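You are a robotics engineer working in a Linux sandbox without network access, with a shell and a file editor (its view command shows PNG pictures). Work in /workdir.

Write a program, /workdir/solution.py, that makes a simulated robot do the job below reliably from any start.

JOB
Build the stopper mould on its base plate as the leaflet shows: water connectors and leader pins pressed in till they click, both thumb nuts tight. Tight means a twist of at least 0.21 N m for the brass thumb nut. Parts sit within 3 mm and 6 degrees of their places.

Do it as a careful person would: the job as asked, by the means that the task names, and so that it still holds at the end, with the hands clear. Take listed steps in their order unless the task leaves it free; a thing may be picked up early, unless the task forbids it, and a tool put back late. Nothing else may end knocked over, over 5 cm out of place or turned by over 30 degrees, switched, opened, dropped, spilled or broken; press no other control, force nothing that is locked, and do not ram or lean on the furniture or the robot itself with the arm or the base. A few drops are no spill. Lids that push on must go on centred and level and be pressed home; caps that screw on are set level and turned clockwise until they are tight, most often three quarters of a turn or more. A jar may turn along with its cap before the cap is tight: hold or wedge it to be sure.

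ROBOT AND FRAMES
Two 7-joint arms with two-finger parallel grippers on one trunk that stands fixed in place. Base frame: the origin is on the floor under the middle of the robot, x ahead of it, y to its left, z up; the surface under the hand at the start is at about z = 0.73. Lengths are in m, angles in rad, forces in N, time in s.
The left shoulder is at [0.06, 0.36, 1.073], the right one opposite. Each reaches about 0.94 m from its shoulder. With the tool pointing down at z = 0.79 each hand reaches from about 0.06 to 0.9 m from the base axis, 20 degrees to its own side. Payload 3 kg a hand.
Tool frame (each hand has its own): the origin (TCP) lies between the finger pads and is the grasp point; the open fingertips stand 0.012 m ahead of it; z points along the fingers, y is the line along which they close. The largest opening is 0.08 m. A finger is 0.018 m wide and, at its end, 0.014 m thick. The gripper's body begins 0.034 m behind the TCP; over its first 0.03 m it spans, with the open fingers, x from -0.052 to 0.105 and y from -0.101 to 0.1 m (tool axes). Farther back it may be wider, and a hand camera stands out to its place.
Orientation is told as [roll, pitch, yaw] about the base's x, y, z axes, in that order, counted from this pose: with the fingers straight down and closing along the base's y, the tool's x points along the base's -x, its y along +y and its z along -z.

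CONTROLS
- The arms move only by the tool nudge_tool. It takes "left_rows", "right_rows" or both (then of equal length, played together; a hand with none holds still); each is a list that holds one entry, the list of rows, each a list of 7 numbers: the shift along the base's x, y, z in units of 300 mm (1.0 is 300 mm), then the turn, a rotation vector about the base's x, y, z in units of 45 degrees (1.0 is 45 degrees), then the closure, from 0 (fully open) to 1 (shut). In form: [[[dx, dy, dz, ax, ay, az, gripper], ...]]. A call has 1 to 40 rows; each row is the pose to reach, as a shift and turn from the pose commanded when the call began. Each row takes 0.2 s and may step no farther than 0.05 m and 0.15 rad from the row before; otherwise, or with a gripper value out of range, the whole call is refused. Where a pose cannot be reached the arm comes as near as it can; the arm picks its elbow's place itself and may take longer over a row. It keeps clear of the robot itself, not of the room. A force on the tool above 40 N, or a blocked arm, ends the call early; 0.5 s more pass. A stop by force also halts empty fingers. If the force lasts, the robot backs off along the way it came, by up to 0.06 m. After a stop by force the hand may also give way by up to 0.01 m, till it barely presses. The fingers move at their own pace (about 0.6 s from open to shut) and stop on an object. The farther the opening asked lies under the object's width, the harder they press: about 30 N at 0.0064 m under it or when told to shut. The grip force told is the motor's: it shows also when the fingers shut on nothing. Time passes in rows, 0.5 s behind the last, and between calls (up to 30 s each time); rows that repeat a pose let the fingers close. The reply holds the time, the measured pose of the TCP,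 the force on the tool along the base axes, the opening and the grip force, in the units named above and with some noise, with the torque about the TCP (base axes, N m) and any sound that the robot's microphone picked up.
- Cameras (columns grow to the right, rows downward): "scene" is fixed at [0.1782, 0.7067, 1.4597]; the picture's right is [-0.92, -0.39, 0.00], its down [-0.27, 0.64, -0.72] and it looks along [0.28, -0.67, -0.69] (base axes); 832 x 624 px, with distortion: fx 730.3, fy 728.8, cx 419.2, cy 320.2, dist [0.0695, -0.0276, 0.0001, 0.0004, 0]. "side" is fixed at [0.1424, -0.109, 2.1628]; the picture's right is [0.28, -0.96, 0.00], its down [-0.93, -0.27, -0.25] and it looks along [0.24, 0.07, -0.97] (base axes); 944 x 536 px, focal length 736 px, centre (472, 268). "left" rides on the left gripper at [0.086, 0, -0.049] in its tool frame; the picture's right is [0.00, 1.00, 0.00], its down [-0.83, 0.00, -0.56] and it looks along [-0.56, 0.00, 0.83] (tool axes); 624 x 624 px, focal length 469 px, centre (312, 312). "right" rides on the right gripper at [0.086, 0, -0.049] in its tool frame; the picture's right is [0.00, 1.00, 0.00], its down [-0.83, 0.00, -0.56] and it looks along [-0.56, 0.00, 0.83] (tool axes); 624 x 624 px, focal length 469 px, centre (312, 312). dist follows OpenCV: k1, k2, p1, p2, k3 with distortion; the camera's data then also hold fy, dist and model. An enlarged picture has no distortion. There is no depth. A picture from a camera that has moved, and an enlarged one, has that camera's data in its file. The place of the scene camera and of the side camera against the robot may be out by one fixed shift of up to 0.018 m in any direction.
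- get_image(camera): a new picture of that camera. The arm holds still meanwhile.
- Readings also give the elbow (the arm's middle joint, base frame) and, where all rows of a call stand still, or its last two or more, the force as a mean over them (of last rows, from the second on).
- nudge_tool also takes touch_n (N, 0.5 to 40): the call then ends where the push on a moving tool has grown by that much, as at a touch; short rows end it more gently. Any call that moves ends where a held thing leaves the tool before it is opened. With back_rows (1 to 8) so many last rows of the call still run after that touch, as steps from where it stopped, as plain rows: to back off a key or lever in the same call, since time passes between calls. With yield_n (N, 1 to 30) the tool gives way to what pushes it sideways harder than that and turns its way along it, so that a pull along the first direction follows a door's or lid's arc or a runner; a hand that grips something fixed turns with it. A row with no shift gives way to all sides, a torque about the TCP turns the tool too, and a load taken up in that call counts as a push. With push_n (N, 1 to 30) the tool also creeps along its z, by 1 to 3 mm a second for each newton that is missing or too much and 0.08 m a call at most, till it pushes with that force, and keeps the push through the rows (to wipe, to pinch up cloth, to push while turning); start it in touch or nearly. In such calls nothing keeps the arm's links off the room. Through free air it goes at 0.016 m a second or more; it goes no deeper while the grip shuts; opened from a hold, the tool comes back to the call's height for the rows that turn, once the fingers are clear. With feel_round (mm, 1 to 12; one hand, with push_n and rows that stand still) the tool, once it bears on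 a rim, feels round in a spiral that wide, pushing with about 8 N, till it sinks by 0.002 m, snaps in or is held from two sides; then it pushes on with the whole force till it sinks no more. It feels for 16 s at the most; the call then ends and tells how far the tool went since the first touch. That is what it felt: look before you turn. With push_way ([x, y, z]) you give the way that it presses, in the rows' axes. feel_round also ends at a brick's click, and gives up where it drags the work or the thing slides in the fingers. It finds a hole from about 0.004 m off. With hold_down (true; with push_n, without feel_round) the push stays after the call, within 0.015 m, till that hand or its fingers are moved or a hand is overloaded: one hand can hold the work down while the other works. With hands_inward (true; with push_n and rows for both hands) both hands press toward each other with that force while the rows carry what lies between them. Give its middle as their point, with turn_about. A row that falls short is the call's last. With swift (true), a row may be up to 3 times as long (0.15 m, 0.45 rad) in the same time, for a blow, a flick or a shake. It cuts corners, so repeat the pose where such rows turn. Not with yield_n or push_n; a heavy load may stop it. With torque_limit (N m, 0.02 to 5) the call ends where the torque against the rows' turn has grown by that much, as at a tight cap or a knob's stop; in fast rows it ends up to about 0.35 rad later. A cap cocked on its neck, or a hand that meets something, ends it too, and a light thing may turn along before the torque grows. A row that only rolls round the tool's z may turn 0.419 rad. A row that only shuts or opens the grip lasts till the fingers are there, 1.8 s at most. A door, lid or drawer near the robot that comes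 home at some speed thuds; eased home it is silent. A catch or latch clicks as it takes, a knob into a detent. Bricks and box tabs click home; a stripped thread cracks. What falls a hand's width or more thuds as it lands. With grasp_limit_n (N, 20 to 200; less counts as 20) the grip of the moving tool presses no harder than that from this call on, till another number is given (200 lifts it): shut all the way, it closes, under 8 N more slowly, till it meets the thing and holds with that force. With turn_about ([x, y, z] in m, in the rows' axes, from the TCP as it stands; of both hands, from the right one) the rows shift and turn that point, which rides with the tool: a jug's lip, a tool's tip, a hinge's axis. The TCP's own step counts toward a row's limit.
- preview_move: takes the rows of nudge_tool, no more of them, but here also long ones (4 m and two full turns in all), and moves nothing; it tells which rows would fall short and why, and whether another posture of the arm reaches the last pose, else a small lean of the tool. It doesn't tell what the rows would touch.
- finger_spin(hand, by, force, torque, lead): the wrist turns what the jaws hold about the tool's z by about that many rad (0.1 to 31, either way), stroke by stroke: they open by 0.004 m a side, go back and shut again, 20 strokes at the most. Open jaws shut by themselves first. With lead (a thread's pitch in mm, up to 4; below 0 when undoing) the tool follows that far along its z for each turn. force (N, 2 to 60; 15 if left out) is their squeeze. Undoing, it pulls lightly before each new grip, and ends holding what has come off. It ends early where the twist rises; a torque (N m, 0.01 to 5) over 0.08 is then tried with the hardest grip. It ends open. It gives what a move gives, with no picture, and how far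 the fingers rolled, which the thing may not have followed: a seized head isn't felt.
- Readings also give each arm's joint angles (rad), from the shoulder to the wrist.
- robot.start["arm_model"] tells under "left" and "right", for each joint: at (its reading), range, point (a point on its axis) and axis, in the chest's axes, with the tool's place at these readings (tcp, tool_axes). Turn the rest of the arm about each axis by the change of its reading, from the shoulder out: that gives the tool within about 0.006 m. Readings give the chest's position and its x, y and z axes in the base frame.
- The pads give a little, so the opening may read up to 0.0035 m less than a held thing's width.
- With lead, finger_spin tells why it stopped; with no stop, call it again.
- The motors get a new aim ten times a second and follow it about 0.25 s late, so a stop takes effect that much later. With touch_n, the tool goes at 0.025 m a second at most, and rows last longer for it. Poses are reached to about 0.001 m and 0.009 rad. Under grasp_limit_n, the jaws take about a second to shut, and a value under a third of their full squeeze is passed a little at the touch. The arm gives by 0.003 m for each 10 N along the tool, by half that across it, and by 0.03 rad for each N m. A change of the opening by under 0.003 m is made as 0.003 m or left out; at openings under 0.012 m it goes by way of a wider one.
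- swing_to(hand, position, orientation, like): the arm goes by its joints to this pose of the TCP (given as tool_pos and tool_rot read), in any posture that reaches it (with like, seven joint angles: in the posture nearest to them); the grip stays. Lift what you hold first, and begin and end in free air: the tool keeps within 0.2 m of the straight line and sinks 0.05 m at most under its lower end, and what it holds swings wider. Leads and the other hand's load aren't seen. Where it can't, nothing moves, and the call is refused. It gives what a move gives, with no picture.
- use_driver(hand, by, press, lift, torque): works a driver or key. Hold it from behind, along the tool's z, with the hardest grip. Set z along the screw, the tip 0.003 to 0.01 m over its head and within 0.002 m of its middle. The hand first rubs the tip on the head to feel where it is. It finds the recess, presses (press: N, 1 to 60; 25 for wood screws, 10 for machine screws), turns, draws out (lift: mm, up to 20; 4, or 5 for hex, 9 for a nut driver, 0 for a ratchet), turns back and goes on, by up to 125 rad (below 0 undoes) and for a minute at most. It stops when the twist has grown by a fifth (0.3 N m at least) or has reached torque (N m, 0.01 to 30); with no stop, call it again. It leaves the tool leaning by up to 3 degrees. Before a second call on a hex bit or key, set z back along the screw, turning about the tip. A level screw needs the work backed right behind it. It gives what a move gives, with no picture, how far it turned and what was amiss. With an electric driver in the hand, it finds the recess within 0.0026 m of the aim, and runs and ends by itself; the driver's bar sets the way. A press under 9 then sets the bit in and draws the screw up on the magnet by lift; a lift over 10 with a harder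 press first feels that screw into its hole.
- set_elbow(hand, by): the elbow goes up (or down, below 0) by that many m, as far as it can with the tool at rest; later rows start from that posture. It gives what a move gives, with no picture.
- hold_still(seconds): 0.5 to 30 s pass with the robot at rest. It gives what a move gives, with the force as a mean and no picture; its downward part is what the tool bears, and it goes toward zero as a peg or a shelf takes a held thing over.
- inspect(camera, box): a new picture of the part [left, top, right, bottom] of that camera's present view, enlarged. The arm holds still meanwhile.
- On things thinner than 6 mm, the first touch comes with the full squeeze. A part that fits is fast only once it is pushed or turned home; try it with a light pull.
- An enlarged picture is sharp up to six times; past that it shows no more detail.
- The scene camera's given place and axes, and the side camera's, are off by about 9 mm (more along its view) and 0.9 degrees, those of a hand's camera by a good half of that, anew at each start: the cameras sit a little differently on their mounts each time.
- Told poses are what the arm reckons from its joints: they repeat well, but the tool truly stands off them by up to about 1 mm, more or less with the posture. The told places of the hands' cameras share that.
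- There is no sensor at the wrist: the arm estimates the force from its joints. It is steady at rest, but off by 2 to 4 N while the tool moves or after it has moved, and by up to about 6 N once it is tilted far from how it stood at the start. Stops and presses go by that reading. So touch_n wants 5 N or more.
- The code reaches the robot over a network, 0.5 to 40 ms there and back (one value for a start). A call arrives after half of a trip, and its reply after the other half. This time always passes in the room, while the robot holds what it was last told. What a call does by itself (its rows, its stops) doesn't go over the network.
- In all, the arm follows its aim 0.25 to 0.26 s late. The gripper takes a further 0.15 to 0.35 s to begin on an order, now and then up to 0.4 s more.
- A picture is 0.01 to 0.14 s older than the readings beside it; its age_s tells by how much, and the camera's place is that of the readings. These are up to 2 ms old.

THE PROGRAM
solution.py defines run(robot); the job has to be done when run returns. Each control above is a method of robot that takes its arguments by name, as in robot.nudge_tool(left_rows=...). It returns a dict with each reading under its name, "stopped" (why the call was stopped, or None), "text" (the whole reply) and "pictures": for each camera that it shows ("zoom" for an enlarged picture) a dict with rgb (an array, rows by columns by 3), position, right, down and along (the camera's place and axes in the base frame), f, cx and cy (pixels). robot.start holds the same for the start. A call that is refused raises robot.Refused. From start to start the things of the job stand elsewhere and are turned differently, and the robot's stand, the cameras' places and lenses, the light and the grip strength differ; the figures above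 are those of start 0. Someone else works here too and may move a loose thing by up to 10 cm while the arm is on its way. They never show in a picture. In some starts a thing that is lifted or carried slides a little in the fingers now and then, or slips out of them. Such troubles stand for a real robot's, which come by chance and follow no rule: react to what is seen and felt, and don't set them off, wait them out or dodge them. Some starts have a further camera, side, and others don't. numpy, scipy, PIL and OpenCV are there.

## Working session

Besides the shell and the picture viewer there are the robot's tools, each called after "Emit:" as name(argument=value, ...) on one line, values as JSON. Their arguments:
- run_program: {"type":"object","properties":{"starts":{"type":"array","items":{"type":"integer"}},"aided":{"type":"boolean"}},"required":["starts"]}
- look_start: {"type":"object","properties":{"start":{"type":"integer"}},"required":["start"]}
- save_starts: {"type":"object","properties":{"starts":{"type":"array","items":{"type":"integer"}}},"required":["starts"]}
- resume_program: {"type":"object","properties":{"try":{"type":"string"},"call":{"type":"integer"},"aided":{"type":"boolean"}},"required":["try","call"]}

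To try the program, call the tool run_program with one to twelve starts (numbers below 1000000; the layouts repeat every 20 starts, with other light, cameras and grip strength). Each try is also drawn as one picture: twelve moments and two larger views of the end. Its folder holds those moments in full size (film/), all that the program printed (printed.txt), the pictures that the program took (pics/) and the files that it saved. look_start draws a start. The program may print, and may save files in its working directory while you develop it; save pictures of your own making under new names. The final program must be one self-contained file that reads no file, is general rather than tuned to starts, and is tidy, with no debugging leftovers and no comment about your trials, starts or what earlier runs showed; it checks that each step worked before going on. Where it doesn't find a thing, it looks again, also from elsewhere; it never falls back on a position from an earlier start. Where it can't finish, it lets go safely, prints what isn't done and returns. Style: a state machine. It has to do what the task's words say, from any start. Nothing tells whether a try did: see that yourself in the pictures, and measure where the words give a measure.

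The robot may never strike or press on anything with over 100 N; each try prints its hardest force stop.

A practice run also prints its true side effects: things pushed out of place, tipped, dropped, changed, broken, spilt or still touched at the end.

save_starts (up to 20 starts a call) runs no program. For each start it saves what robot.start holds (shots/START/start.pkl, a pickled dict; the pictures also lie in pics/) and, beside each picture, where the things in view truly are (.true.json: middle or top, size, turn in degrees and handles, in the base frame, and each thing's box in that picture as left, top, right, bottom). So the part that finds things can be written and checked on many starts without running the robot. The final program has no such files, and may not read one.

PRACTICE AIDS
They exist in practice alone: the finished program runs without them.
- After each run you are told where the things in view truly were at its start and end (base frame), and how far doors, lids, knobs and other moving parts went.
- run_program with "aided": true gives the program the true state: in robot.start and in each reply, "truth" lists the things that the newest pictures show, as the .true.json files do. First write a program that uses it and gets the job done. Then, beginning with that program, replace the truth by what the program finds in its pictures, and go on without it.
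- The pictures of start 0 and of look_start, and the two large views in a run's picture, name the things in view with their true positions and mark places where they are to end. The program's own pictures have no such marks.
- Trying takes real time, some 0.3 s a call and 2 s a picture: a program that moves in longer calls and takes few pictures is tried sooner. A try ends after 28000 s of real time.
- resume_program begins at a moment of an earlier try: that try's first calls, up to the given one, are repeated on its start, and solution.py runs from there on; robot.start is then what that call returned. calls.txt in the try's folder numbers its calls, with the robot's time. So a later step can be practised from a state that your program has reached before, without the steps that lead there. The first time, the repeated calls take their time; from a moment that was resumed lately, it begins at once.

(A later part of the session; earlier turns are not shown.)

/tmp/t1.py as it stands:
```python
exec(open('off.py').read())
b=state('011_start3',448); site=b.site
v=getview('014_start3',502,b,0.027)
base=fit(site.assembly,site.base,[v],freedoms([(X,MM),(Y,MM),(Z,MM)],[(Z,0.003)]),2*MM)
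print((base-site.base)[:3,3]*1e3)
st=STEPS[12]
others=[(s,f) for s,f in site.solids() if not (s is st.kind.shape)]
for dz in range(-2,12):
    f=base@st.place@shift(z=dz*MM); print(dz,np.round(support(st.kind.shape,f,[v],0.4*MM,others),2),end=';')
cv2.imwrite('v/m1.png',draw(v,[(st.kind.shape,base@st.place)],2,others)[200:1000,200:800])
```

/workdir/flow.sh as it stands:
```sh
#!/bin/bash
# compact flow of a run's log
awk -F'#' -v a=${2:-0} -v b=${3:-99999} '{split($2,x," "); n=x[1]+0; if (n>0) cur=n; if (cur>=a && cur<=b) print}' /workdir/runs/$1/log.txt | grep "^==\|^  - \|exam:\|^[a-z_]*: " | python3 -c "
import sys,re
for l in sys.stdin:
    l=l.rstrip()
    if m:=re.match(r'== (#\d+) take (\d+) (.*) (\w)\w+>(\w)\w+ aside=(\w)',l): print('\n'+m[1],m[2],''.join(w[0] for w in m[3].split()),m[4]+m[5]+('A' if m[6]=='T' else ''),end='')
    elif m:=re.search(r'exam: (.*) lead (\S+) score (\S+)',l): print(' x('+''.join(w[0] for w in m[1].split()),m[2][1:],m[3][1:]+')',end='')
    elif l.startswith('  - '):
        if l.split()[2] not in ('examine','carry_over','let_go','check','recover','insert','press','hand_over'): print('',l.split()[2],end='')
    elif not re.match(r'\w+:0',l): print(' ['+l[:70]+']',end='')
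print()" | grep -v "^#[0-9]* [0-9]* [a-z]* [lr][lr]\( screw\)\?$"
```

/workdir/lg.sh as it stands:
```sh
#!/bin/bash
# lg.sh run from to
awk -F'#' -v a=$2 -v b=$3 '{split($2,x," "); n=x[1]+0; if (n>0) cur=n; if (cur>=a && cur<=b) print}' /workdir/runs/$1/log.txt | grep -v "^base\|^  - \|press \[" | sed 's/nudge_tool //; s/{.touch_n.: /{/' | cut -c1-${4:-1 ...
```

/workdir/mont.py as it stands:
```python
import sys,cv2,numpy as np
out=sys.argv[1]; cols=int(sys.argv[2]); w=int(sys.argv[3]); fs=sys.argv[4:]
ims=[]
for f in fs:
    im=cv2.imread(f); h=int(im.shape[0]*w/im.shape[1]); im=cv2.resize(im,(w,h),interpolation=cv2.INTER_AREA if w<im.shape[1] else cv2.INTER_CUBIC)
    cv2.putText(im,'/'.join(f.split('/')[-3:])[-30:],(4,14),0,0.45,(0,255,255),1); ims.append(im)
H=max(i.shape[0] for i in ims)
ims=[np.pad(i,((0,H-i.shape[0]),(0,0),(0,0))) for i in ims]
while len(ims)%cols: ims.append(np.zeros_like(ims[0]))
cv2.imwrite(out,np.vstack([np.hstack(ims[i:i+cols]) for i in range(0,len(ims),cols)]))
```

```bash
cd /workdir; bash lg.sh 036_start5 236 345 190; ls runs/036_start5/dev_0[23]*
```

```text
    #239 take: score 0.81 edges 0.81 moved [ 0.43 -0.06  0.  ] turn 0.0
    #241 t=405 right {8} z=0.8155 F=[0.6, 0.4, 2.1] w=0.0157 g=0.1  
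    #242 t=407 right {} z=0.8154 F=[1.4, 0.2, 2.2] w=0.0073 g=26.1  
    #243 t=409 right {20} z=0.8458 F=[0.1, -0.2, -0.1] w=0.0073 g=26.0  
    #246 t=420 right {8} z=0.8545 F=[1.1, -1.6, 0.9] w=0.0073 g=26.0  
    #247 held: near 0.32 far 0.36 [4.74 0.98] shift [0.59 0.85 0.02] turn 0.3
    #248 t=424 right {10} z=0.8595 F=[0.4, 0.6, -1.5] w=0.0073 g=25.8  
    #249 t=426 right {10} z=0.8401 F=[-1.1, -0.6, 3.4] w=0.0073 g=26.2 TOUCH 
    short 1.4
    #250 t=427 right {} z=0.8401 F=[-1.1, -0.5, 3.4] w=0.0163 g=0.0  
    #252 check: score 0.28 shift [-0.06 -0.16  5.33] tilt 0.6 base [-0.39  0.19 -0.75]
    #256 check: score 0.08 shift [-0.03 -0.09 -0.68] tilt 0.2 base [ 0.02 -0.15 -0.08]
    #258 check: score 0.05 shift [0.01 0.03 2.94] tilt 0.3 base [ 0.3  -0.36  0.2 ]
check: the ejector pin is not at its place
    #274 exam: ejector pin lead 0.45 score 0.66 at [628.56  97.75 764.41] rise -0.04 moved [1.64 5.66 0.  ]
    #280 exam: ejector pin lead 0.31 score 0.36 at [615.93  78.95 782.44] rise 0.90 moved [  3.79  17.52 -20.38]
    #287 exam: ejector pin lead 0.22 score 0.16 at [ 738.11 -208.68  788.82] rise 1.00 moved [ 3.47 -2.15  0.  ]
    #293 exam: ejector pin lead 0.22 score 0.23 at [549.85   4.93 788.82] rise 1.00 moved [-1.77 -5.47  0.  ]
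bcp:0.88 rb:0.86 rb:0.83 rrp:0.80 scp:0.78 lr:0.78 pr:0.65 ep:0.66 ep:0.72 rs:0.94 tn:0.95 rs:0.96 tn:0.83 cc:0.88 cc:0.87 cc:0.90 lp:0.71 lp:0.61 ep:0.66
== #293 take 3 ejector pin right>right aside=False
    #295 t=508 right {10} z=0.8859 F=[-0.1, -1.1, 2.2] w=0.0357 g=0.1  
    #296 take: score 0.86 edges 0.86 moved [0.56 1.84 0.  ] turn 0.0
    #298 t=512 right {8} z=0.8159 F=[0.0, -0.3, 3.0] w=0.0157 g=0.0  
    #299 t=513 right {} z=0.8158 F=[0.0, -0.4, 3.0] w=0.0073 g=25.4  
    #300 t=515 right {20} z=0.8457 F=[-0.8, -0.3, -1.3] w=0.0073 g=26.6  
    #303 t=525 right {8} z=0.8548 F=[0.5, -1.5, 1.1] w=0.0073 g=25.5  
    #304 held: near 0.30 far 0.30 [0.21 0.03] shift [-0.14  0.09 -0.13] turn 0.0
    #305 t=529 right {10} z=0.8551 F=[-0.6, -1.7, 0.2] w=0.0073 g=26.0  
    #306 t=530 right {10} z=0.8512 F=[-0.7, -0.8, 1.7] w=0.0073 g=25.5 TOUCH 
    short 16.5
    #308 held: near 0.31 far 0.35 [4.58 0.55] shift [1.61 0.17 0.27] turn 0.7
    #309 t=535 right {10} z=0.854 F=[-0.1, 0.0, 0.3] w=0.0073 g=26.2  
    #310 t=536 right {10} z=0.8496 F=[-1.7, -1.0, 2.4] w=0.0073 g=25.8 TOUCH 
    short 14.5
    #312 held: near 0.33 far 0.34 [3.82 0.77] shift [ 0.27  0.08 -0.03] turn 0.2
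    #313 t=541 right {10} z=0.8539 F=[-0.1, -1.6, 0.1] w=0.0073 g=25.8  
    #314 t=542 right {10} z=0.8495 F=[-0.6, -0.1, 1.5] w=0.0073 g=25.6 TOUCH 
    short 14.5
    #316 held: near 0.36 far 0.38 [3.58 0.58] shift [0.83 0.17 0.22] turn 0.3
    #317 t=547 right {10} z=0.8542 F=[-1.2, -0.1, -0.9] w=0.0073 g=25.6  
    #318 t=549 right {10} z=0.8495 F=[-0.7, 0.2, 1.7] w=0.0073 g=25.9 TOUCH 
    short 14.2
    #320 held: near 0.34 far 0.34 [1.14 0.28] shift [0.26 0.21 0.01] turn 0.1
    #321 t=554 right {10} z=0.8547 F=[0.4, -0.4, 0.0] w=0.0073 g=25.7  
    #322 t=555 right {10} z=0.8498 F=[-1.1, -0.4, 2.6] w=0.0073 g=25.8 TOUCH 
    short 14.7
    #324 held: near 0.35 far 0.38 [3.47 0.87] shift [ 0.37 -0.4  -0.23] turn 0.3
    #325 t=560 right {10} z=0.8537 F=[-1.4, 1.2, 1.4] w=0.0073 g=26.2  
    #326 t=562 right {10} z=0.8492 F=[0.2, 1.2, 2.2] w=0.0073 g=25.8 TOUCH 
    short 14.2
    #328 held: near 0.33 far 0.34 [2.48 0.46] shift [ 0.9   0.05 -0.03] turn 0.6
    #329 t=567 right {10} z=0.8544 F=[0.3, -1.4, 1.8] w=0.0073 g=26.3  
    #330 t=568 right {10} z=0.8493 F=[-0.2, -0.6, 2.4] w=0.0073 g=26.2 TOUCH 
    short 14.4
insert: the ejector pin does not go in
    #335 t=582 right {10} z=0.8509 F=[0.5, 0.2, 1.3] w=0.0073 g=25.5  
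    #336 t=587 right {6} z=0.8109 F=[-1.0, 0.0, 0.7] w=0.0073 g=25.9  
    #337 t=588 right {} z=0.8108 F=[-0.3, -0.5, 1.0] w=0.0163 g=0.0  
runs/036_start5/dev_0205_held.jpg
runs/036_start5/dev_0217_check.jpg
runs/036_start5/dev_0221_take.jpg
runs/036_start5/dev_0229_held.jpg
runs/036_start5/dev_0234_check.jpg
runs/036_start5/dev_0239_take.jpg
runs/036_start5/dev_0247_held.jpg
runs/036_start5/dev_0252_check.jpg
runs/036_start5/dev_0256_check.jpg
runs/036_start5/dev_0258_check.jpg
runs/036_start5/dev_0268_masks.jpg
runs/036_start5/dev_0274_exam.jpg
runs/036_start5/dev_0280_exam.jpg
runs/036_start5/dev_0287_exam.jpg
runs/036_start5/dev_0293_exam.jpg
runs/036_start5/dev_0296_take.jpg
runs/036_start5/dev_0304_held.jpg
runs/036_start5/dev_0308_held.jpg
runs/036_start5/dev_0312_held.jpg
runs/036_start5/dev_0316_held.jpg
runs/036_start5/dev_0320_held.jpg
runs/036_start5/dev_0324_held.jpg
runs/036_start5/dev_0328_held.jpg
runs/036_start5/dev_0349_take.jpg
runs/036_start5/dev_0357_held.jpg
runs/036_start5/dev_0361_held.jpg
runs/036_start5/dev_0365_held.jpg
runs/036_start5/dev_0369_held.jpg
runs/036_start5/dev_0373_held.jpg
runs/036_start5/dev_0377_held.jpg
runs/036_start5/dev_0381_held.jpg
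runs/036_start5/dev_0389_held.jpg
runs/036_start5/dev_0393_held.jpg
runs/036_start5/dev_0397_held.jpg
```

```bash
cd /workdir && d=runs/036_start5; python3 mont.py v/m1.png 3 560 $d/dev_0247_held.jpg $d/dev_0252_check.jpg $d/dev_0256_check.jpg $d/dev_0274_exam.jpg $d/dev_0304_held.jpg $d/dev_0239_take.jpg; cat heldtest.py | head -70
```

```text
import sys,os
os.environ['OMP_NUM_THREADS']='1'; os.environ['OPENBLAS_NUM_THREADS']='1'
exec(open('/workdir/off.py').read())
cv2.setNumThreads(1); dev_view=lambda *a,**k:None
np.set_printoptions(precision=1,suppress=True,linewidth=190)
def cases(pick):
    for d in sorted(glob.glob('/workdir/runs/029_*')+glob.glob('/workdir/runs/03[2-9]_*')):
        run=os.path.basename(d); L=open(d+'/log.txt').read().splitlines(); first=False
        for l in L:
            if l.startswith('== '): kind=' '.join(l.split()[4:-2]); first='aside=False' in l
            if l.endswith(' insert') and first:
                first=False
                if pick(kind): yield run,int(l.split()[1][1:])
if __name__=='__main__':
    part=int(sys.argv[1]); pins=sys.argv[2]=='pins'
    C=list(cases(lambda k:(k=='ejector pin')==pins)); C=C[part::2] if pins else C[part::8]
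    for run,call in C:
        f=f'/workdir/runs/{run}/state_{call:04d}_insert.pkl'; b=restore(open(f,'rb').read(),None,os.path.dirname(f)); h=b.carrier
        v=view_for(run,b,h,call)
        if v is None: continue
        tall=[(s,fr) for s,fr in b.site.mould() if s.height>0.06]; out=[]
        for dz in (0,0.004,0.011):
            r=find_in_fingers(b.thing.kind.shape,h.tool@shift(z=-dz)@b.held,h.tool,[v],tall)
            if r is None: out.append('None'); continue
            M=inverse(h.tool)@r@inverse(b.held); e=(inverse(h.tool)@r)[:3,3]-b.held[:3,3]
            out.append(f"{e[0]*1e3:5.1f} {e[2]*1e3:5.1f} {rotation_vector(M[:3,:3])[1]/DEG:5.1f}")
        print(run,call,ab(b.thing.kind),'|',' | '.join(out),flush=True)
```

View /workdir/v/m1.png

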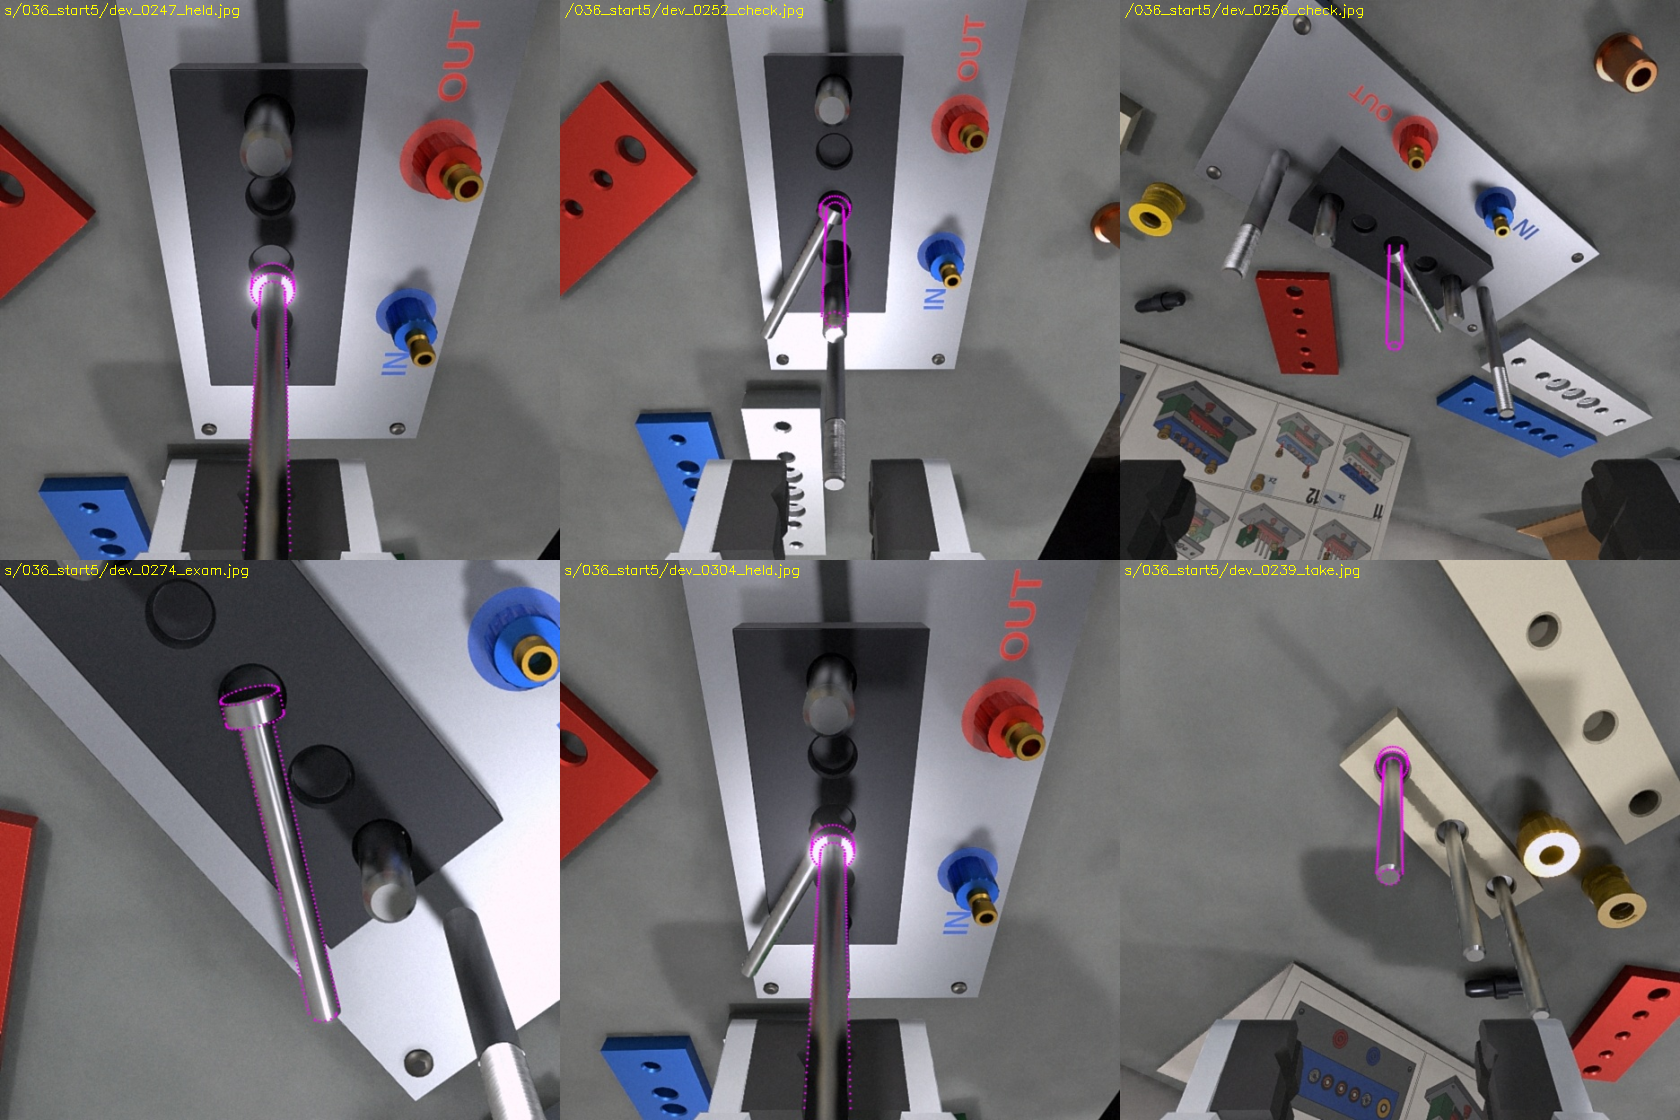

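```bash
cd /workdir && bash flow.sh 036_start2 180 440; bash flow.sh 036_start3 840 1090; ls runs/036_start2/dev_0[23]* runs/036_start3/dev_0[89]*; python3 mont.py v/m1.png 2 800 runs/036_start2/film/11*.png runs/036_start3/film/11*.png
```

```text
#183 1 rc rrA [take: DROP red connector at [ -7.95  12.62 196.76]] check_pins search x(rc .00 .00) x(lp .00 .72) x(rc .29 .06) search_wide x(rc .23 .02) x(rc .28 .06) survey x(rc .22 .04) x(rc .32 .04) x(rc .28 .04) x(rc .23 .07) [choose: no red connector is to be seen] check_pins search x(lp .00 .71) x(rc .29 .06) search_wide x(lp .00 .73) x(rc .23 .04) x(rc .31 .06) survey x(rc .24 .10) x(rc .20 .16) x(rc .29 .04) x(rc .36 .06) [choose: no red connector is to be seen] check_pins search

#840 18 tn ll [take: DROP thumb nut at [  0.07  27.13 213.76]] check_pins search x(tn .00 .00) search_wide x(tn .25 .00) survey x(tn .25 .26) x(tn .24 .15) x(tn .23 .33) x(tn .23 .11)
#955 18 tn ll screw [choose: no thumb nut is to be seen] check_pins search x(tn .26 .00) search_wide x(tn .21 .00) survey x(tn .25 .15) x(tn .23 .09) x(tn .26 .18) x(tn .25 .18) [choose: no thumb nut is to be seen] check_pins search
runs/036_start2/dev_0207_masks.jpg
runs/036_start2/dev_0214_exam.jpg
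runs/036_start2/dev_0220_exam.jpg
runs/036_start2/dev_0226_exam.jpg
runs/036_start2/dev_0243_masks.jpg
runs/036_start2/dev_0249_exam.jpg
runs/036_start2/dev_0256_exam.jpg
runs/036_start2/dev_0296_exam.jpg
runs/036_start2/dev_0303_exam.jpg
runs/036_start2/dev_0310_exam.jpg
runs/036_start2/dev_0316_exam.jpg
runs/036_start2/dev_0325_masks.jpg
runs/036_start2/dev_0332_exam.jpg
runs/036_start2/dev_0338_exam.jpg
runs/036_start2/dev_0355_masks.jpg
runs/036_start2/dev_0362_exam.jpg
runs/036_start2/dev_0369_exam.jpg
runs/036_start2/dev_0376_exam.jpg
runs/036_start3/dev_0812_masks.jpg
runs/036_start3/dev_0818_exam.jpg
runs/036_start3/dev_0824_exam.jpg
runs/036_start3/dev_0827_take.jpg
runs/036_start3/dev_0835_held.jpg
runs/036_start3/dev_0840_check.jpg
runs/036_start3/dev_0844_take.jpg
runs/036_start3/dev_0866_masks.jpg
runs/036_start3/dev_0872_exam.jpg
runs/036_start3/dev_0889_masks.jpg
runs/036_start3/dev_0895_exam.jpg
runs/036_start3/dev_0935_exam.jpg
runs/036_start3/dev_0941_exam.jpg
runs/036_start3/dev_0948_exam.jpg
runs/036_start3/dev_0955_exam.jpg
runs/036_start3/dev_0958_take.jpg
runs/036_start3/dev_0966_held.jpg
runs/036_start3/dev_0971_check.jpg
runs/036_start3/dev_0984_check.jpg
runs/036_start3/dev_0994_masks.jpg
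```

View /workdir/v/m1.png

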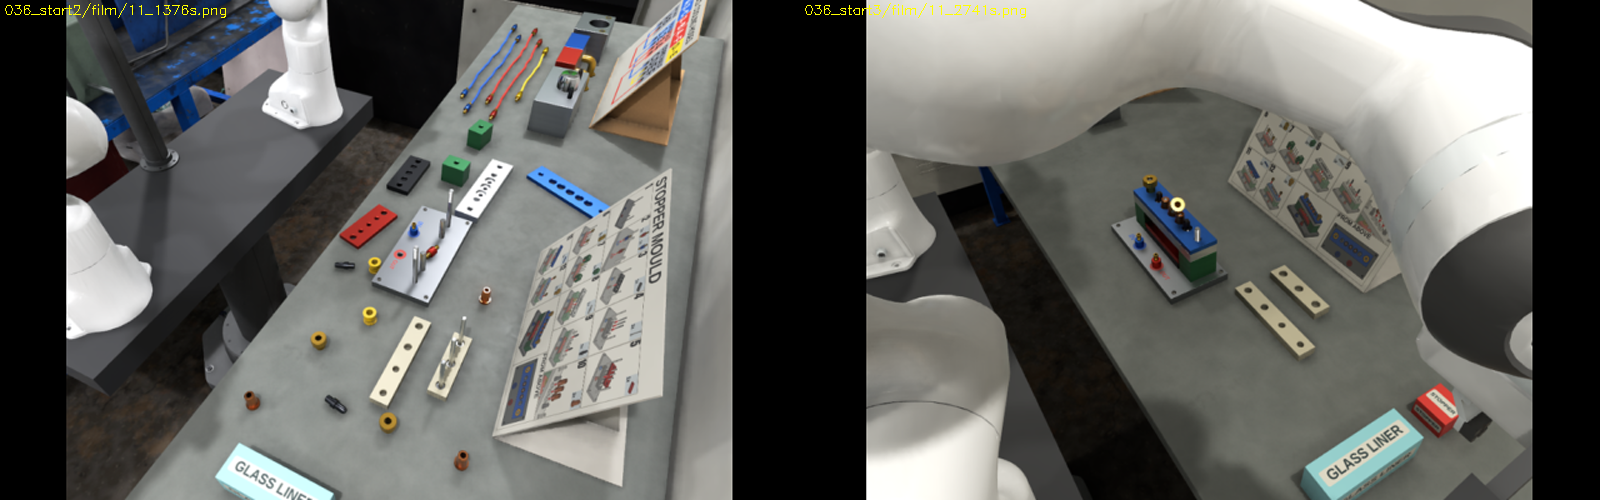

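```bash
cd /workdir && d=runs/036_start2; python3 mont.py v/m1.png 1 1800 $d/dev_0207_masks.jpg $d/dev_0243_masks.jpg;  python3 mont.py v/m2.png 4 450 $d/dev_0214_exam.jpg $d/dev_0220_exam.jpg $d/dev_0226_exam.jpg $d/dev_0249_exam.jpg $d/dev_0256_exam.jpg $d/dev_0296_exam.jpg $d/dev_0303_exam.jpg $d/dev_0310_exam.jpg; bash lg.sh 036_start2 195 320 170 | grep exam; cat t1.py | head -40; ls $d/pics | wc -l
```

```text
    #214 exam: red connector lead 1.00 score 0.00 at [600.74 -97.12 737.95] rise 0.00 moved [-16.51 -11.15  -0.09]
    #220 exam: leader pin lead 1.00 score 0.72 at [ 547.18 -358.56  737.24] rise 0.00 moved [-0.34 -0.09  0.  ]
    #226 exam: red connector lead 0.29 score 0.06 at [560.29   3.87 754.04] rise 0.00 moved [-0.44  0.69  0.  ]
    #249 exam: red connector lead 0.23 score 0.02 at [510.36 566.93 738.04] rise 0.00 moved [ 0.67 -0.99  0.  ]
    #256 exam: red connector lead 0.28 score 0.06 at [560.26   3.73 754.04] rise 0.00 moved [-0.17  0.75  0.  ]
    #296 exam: red connector lead 0.22 score 0.04 at [496.12 -24.03 754.04] rise 0.00 moved [-0.7  -2.65  0.  ]
    #303 exam: red connector lead 0.32 score 0.04 at [505.15 562.2  738.04] rise 0.00 moved [-0.7  -0.39  0.  ]
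    #310 exam: red connector lead 0.28 score 0.04 at [ 723.19 -520.53  738.04] rise 0.00 moved [3.58 5.51 0.  ]
    #316 exam: red connector lead 0.23 score 0.07 at [ 485.27 -520.16  749.74] rise -1.00 moved [-2.33  1.19  0.  ]
exec(open('bench.py').read())
for run in SETS[int(sys.argv[1])::int(sys.argv[2])]:
    s=int(run.split('start')[1]); V,base=survey_of(run); site=Site(base); t0=time.time()
    site.update(V,False); dt=time.time()-t0
    T=truth_of(s)
    def true(t): return any(k is t.kind and np.linalg.norm(c[:2]-t.middle[:2])<0.008 for k,c in T)
    out=[f"{ab(t.kind)}{'' if true(t) else '?'}:{t.score:.2f}" for t in site.things]
    seq=[]
    while L:=site.next_leads():
        l=L[0]; ok=true(l) or (l.kind in (BLUE_CONNECTOR,RED_CONNECTOR) and l.score>0.45)
        seq.append(f"{ab(l.kind)}{'' if ok else 'X'}:{l.score:.2f}")
        if ok: site.admit(l)
    print(run,f'{dt:.0f}s',*out,'\n    ',*seq,'LACKS',[ab(k) for k in (*PARTS,PIN_RACK,LONG_RACK) if site.lacks(k)],flush=True)
786
```

View /workdir/v/m1.png

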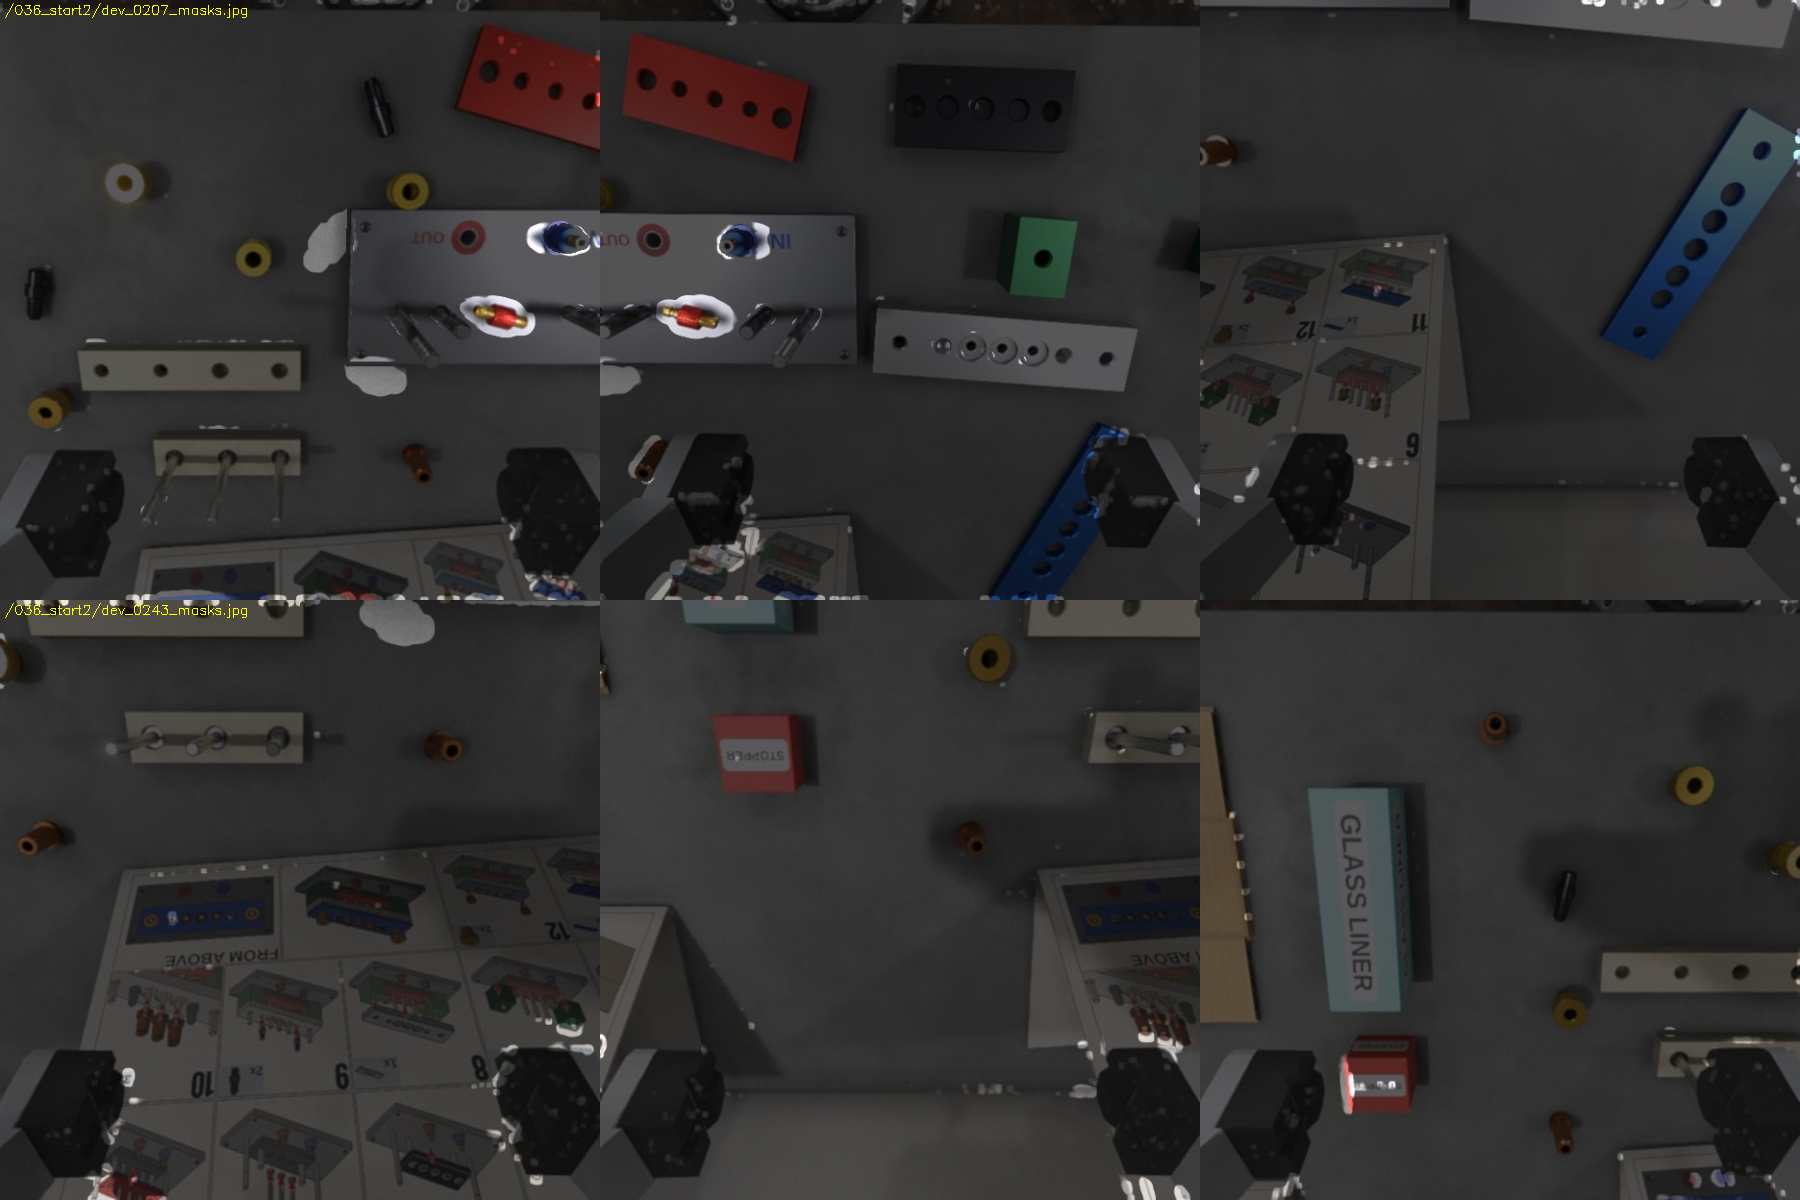

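View /workdir/v/m2.png

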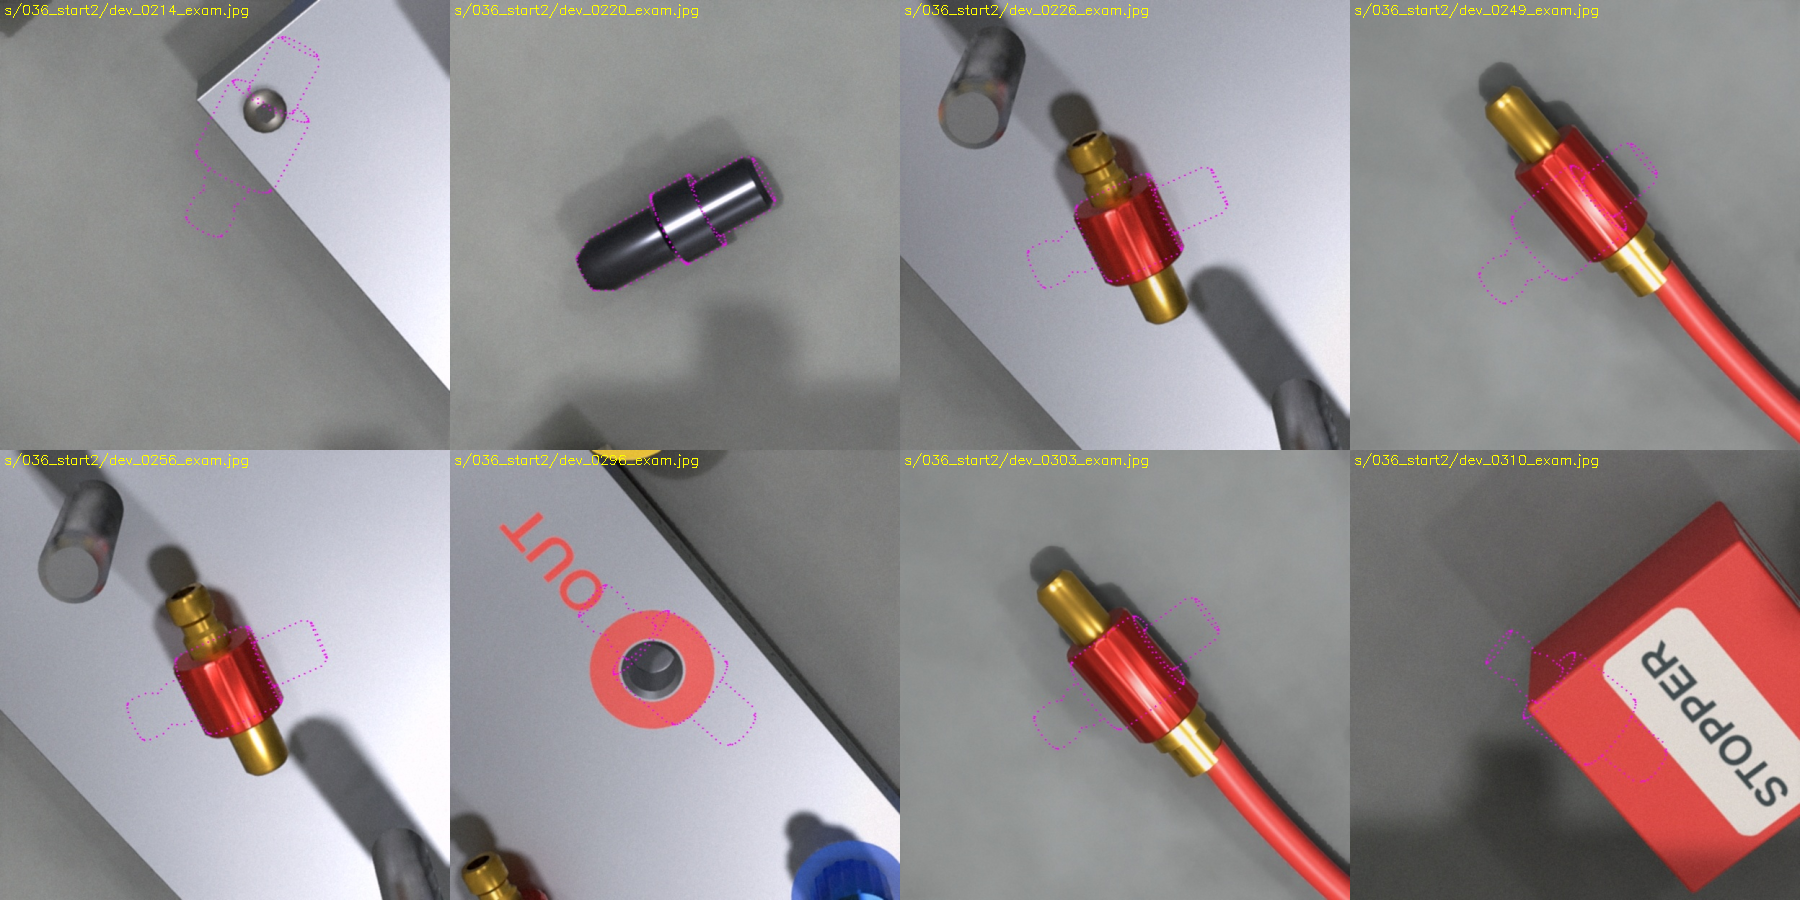

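```bash
cd /workdir && cat exams.py | head -50; cat reg.py | head -40; cat heldsum.py; ls runs/036_start3/state_08[5-9]* runs/036_start2/state_0[12]*
```

```text
# collects the examinations of a run: (call, leads, views, others, thing)
exec(open('off.py').read())
import re
def exams(run):
    ins=[int(l.split()[0]) for l in open(f'/workdir/runs/{run}/calls.txt') if l.split()[-1]=='inspect']
    log=[(int(m[1]),m[2],float(m[3]),float(m[4])) for m in re.finditer(r'#(\d+) exam: (.*) lead ([\d.]+) score ([\d.]+)',open(f'/workdir/runs/{run}/log.txt').read())]
    fs=sorted(glob.glob(f'/workdir/runs/{run}/state_*.pkl'))
    for i,f in enumerate(fs):
        if not f.endswith('_examine.pkl'): continue
        b=restore(open(f,'rb').read(),None,os.path.dirname(f)); c=int(os.path.basename(f)[6:10]); end=int(os.path.basename(fs[i+1])[6:10]) if i+1<len(fs) else 1e9
        mine=[e for e in log if c<e[0]<=end]
        while mine and (L:=b.site.next_leads()):
            e=mine[0]
            if L[0].kind.name!=e[1] or abs(L[0].score-e[2])>0.006: continue
            mine.pop(0); hand=b.hands[int(L[0].middle[1] < min(b.site.base[1, 3], 0.1))]
            V=[view_at(run,k,b,hand) for k in ins if c<k<=e[0]]; c=e[0]
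            O=solids_near(b.site.solids(),L[0].middle)
            yield e,L,V,O
import sys,os
os.environ['OMP_NUM_THREADS']='1'; os.environ['OPENBLAS_NUM_THREADS']='1'
exec(open('/workdir/exams.py').read())
cv2.setNumThreads(1); dev_view=lambda *a,**k:None
np.set_printoptions(precision=1,suppress=True,linewidth=190)
for d in sorted(glob.glob('/workdir/runs/03[23]_*'))[int(sys.argv[1])::2]:
    run=os.path.basename(d); txt=open(d+'/log.txt').read(); level=state(run).site.level; first=int(re.search(r'== #(\d+)',txt)[1]); seen=[]
    for e,L,V,O in exams(run):
        if e[1]=='ejector pin' or e[0]<=first or not 0.42<e[3]<0.8: continue
        m=re.search(rf'#{e[0]} exam: .* at \[(.*?)\] rise (\S+)',txt); mid=np.array(m[1].split(),float)
        if any(np.linalg.norm(mid-s)<3 for s in seen): continue
        seen.append(mid); V=[v.apart_from(O) for v in V]; t=locate(L,V,O,level); off=np.linalg.norm(t.middle*1e3-mid)
        print(run,e[0],ab(t.kind),f"{e[3]:.2f}->{t.score:.2f} off {off:.1f} rise {m[2]}->{t.frame[2,2]:.2f}",'CHANGED' if off>1.5 or abs(t.score-e[3])>0.04 else '',flush=True)
import sys,numpy as np
rows=[l for f in sys.argv[1:] for l in open(f)]; bad=[0,0,0]
for l in rows:
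    p=[np.array(x.split(),float) if 'None' not in x else np.full(3,99.) for x in l.split('|')[1:]]
    b=[abs(p[0][0])>1.5 or abs(p[0][1])>2.5 or abs(p[0][2])>2]+[abs(x[0]-p[0][0])>1.2 or abs(x[1]-p[0][1])>2.5 for x in p[1:]]
    bad=np.add(bad,b)
    if b[0]: print(l.rstrip())
print(len(rows),'bad',bad)
runs/036_start2/state_0115_choose.pkl
runs/036_start2/state_0115_take.pkl
runs/036_start2/state_0126_recover.pkl
runs/036_start2/state_0129_check_pins.pkl
runs/036_start2/state_0129_search.pkl
runs/036_start2/state_0137_examine.pkl
runs/036_start2/state_0149_choose.pkl
runs/036_start2/state_0149_take.pkl
runs/036_start2/state_0156_hand_over.pkl
runs/036_start2/state_0167_carry_over.pkl
runs/036_start2/state_0170_insert.pkl
runs/036_start2/state_0173_press.pkl
runs/036_start2/state_0180_let_go.pkl
runs/036_start2/state_0182_check.pkl
runs/036_start2/state_0183_choose.pkl
runs/036_start2/state_0183_take.pkl
runs/036_start2/state_0195_recover.pkl
runs/036_start2/state_0198_check_pins.pkl
runs/036_start2/state_0198_search.pkl
runs/036_start2/state_0207_examine.pkl
runs/036_start2/state_0226_search_wide.pkl
runs/036_start2/state_0243_examine.pkl
runs/036_start2/state_0256_survey.pkl
runs/036_start2/state_0289_examine.pkl
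runs/036_start3/state_0853_recover.pkl
runs/036_start3/state_0857_check_pins.pkl
runs/036_start3/state_0857_search.pkl
runs/036_start3/state_0866_examine.pkl
runs/036_start3/state_0872_search_wide.pkl
runs/036_start3/state_0889_examine.pkl
runs/036_start3/state_0895_survey.pkl
```

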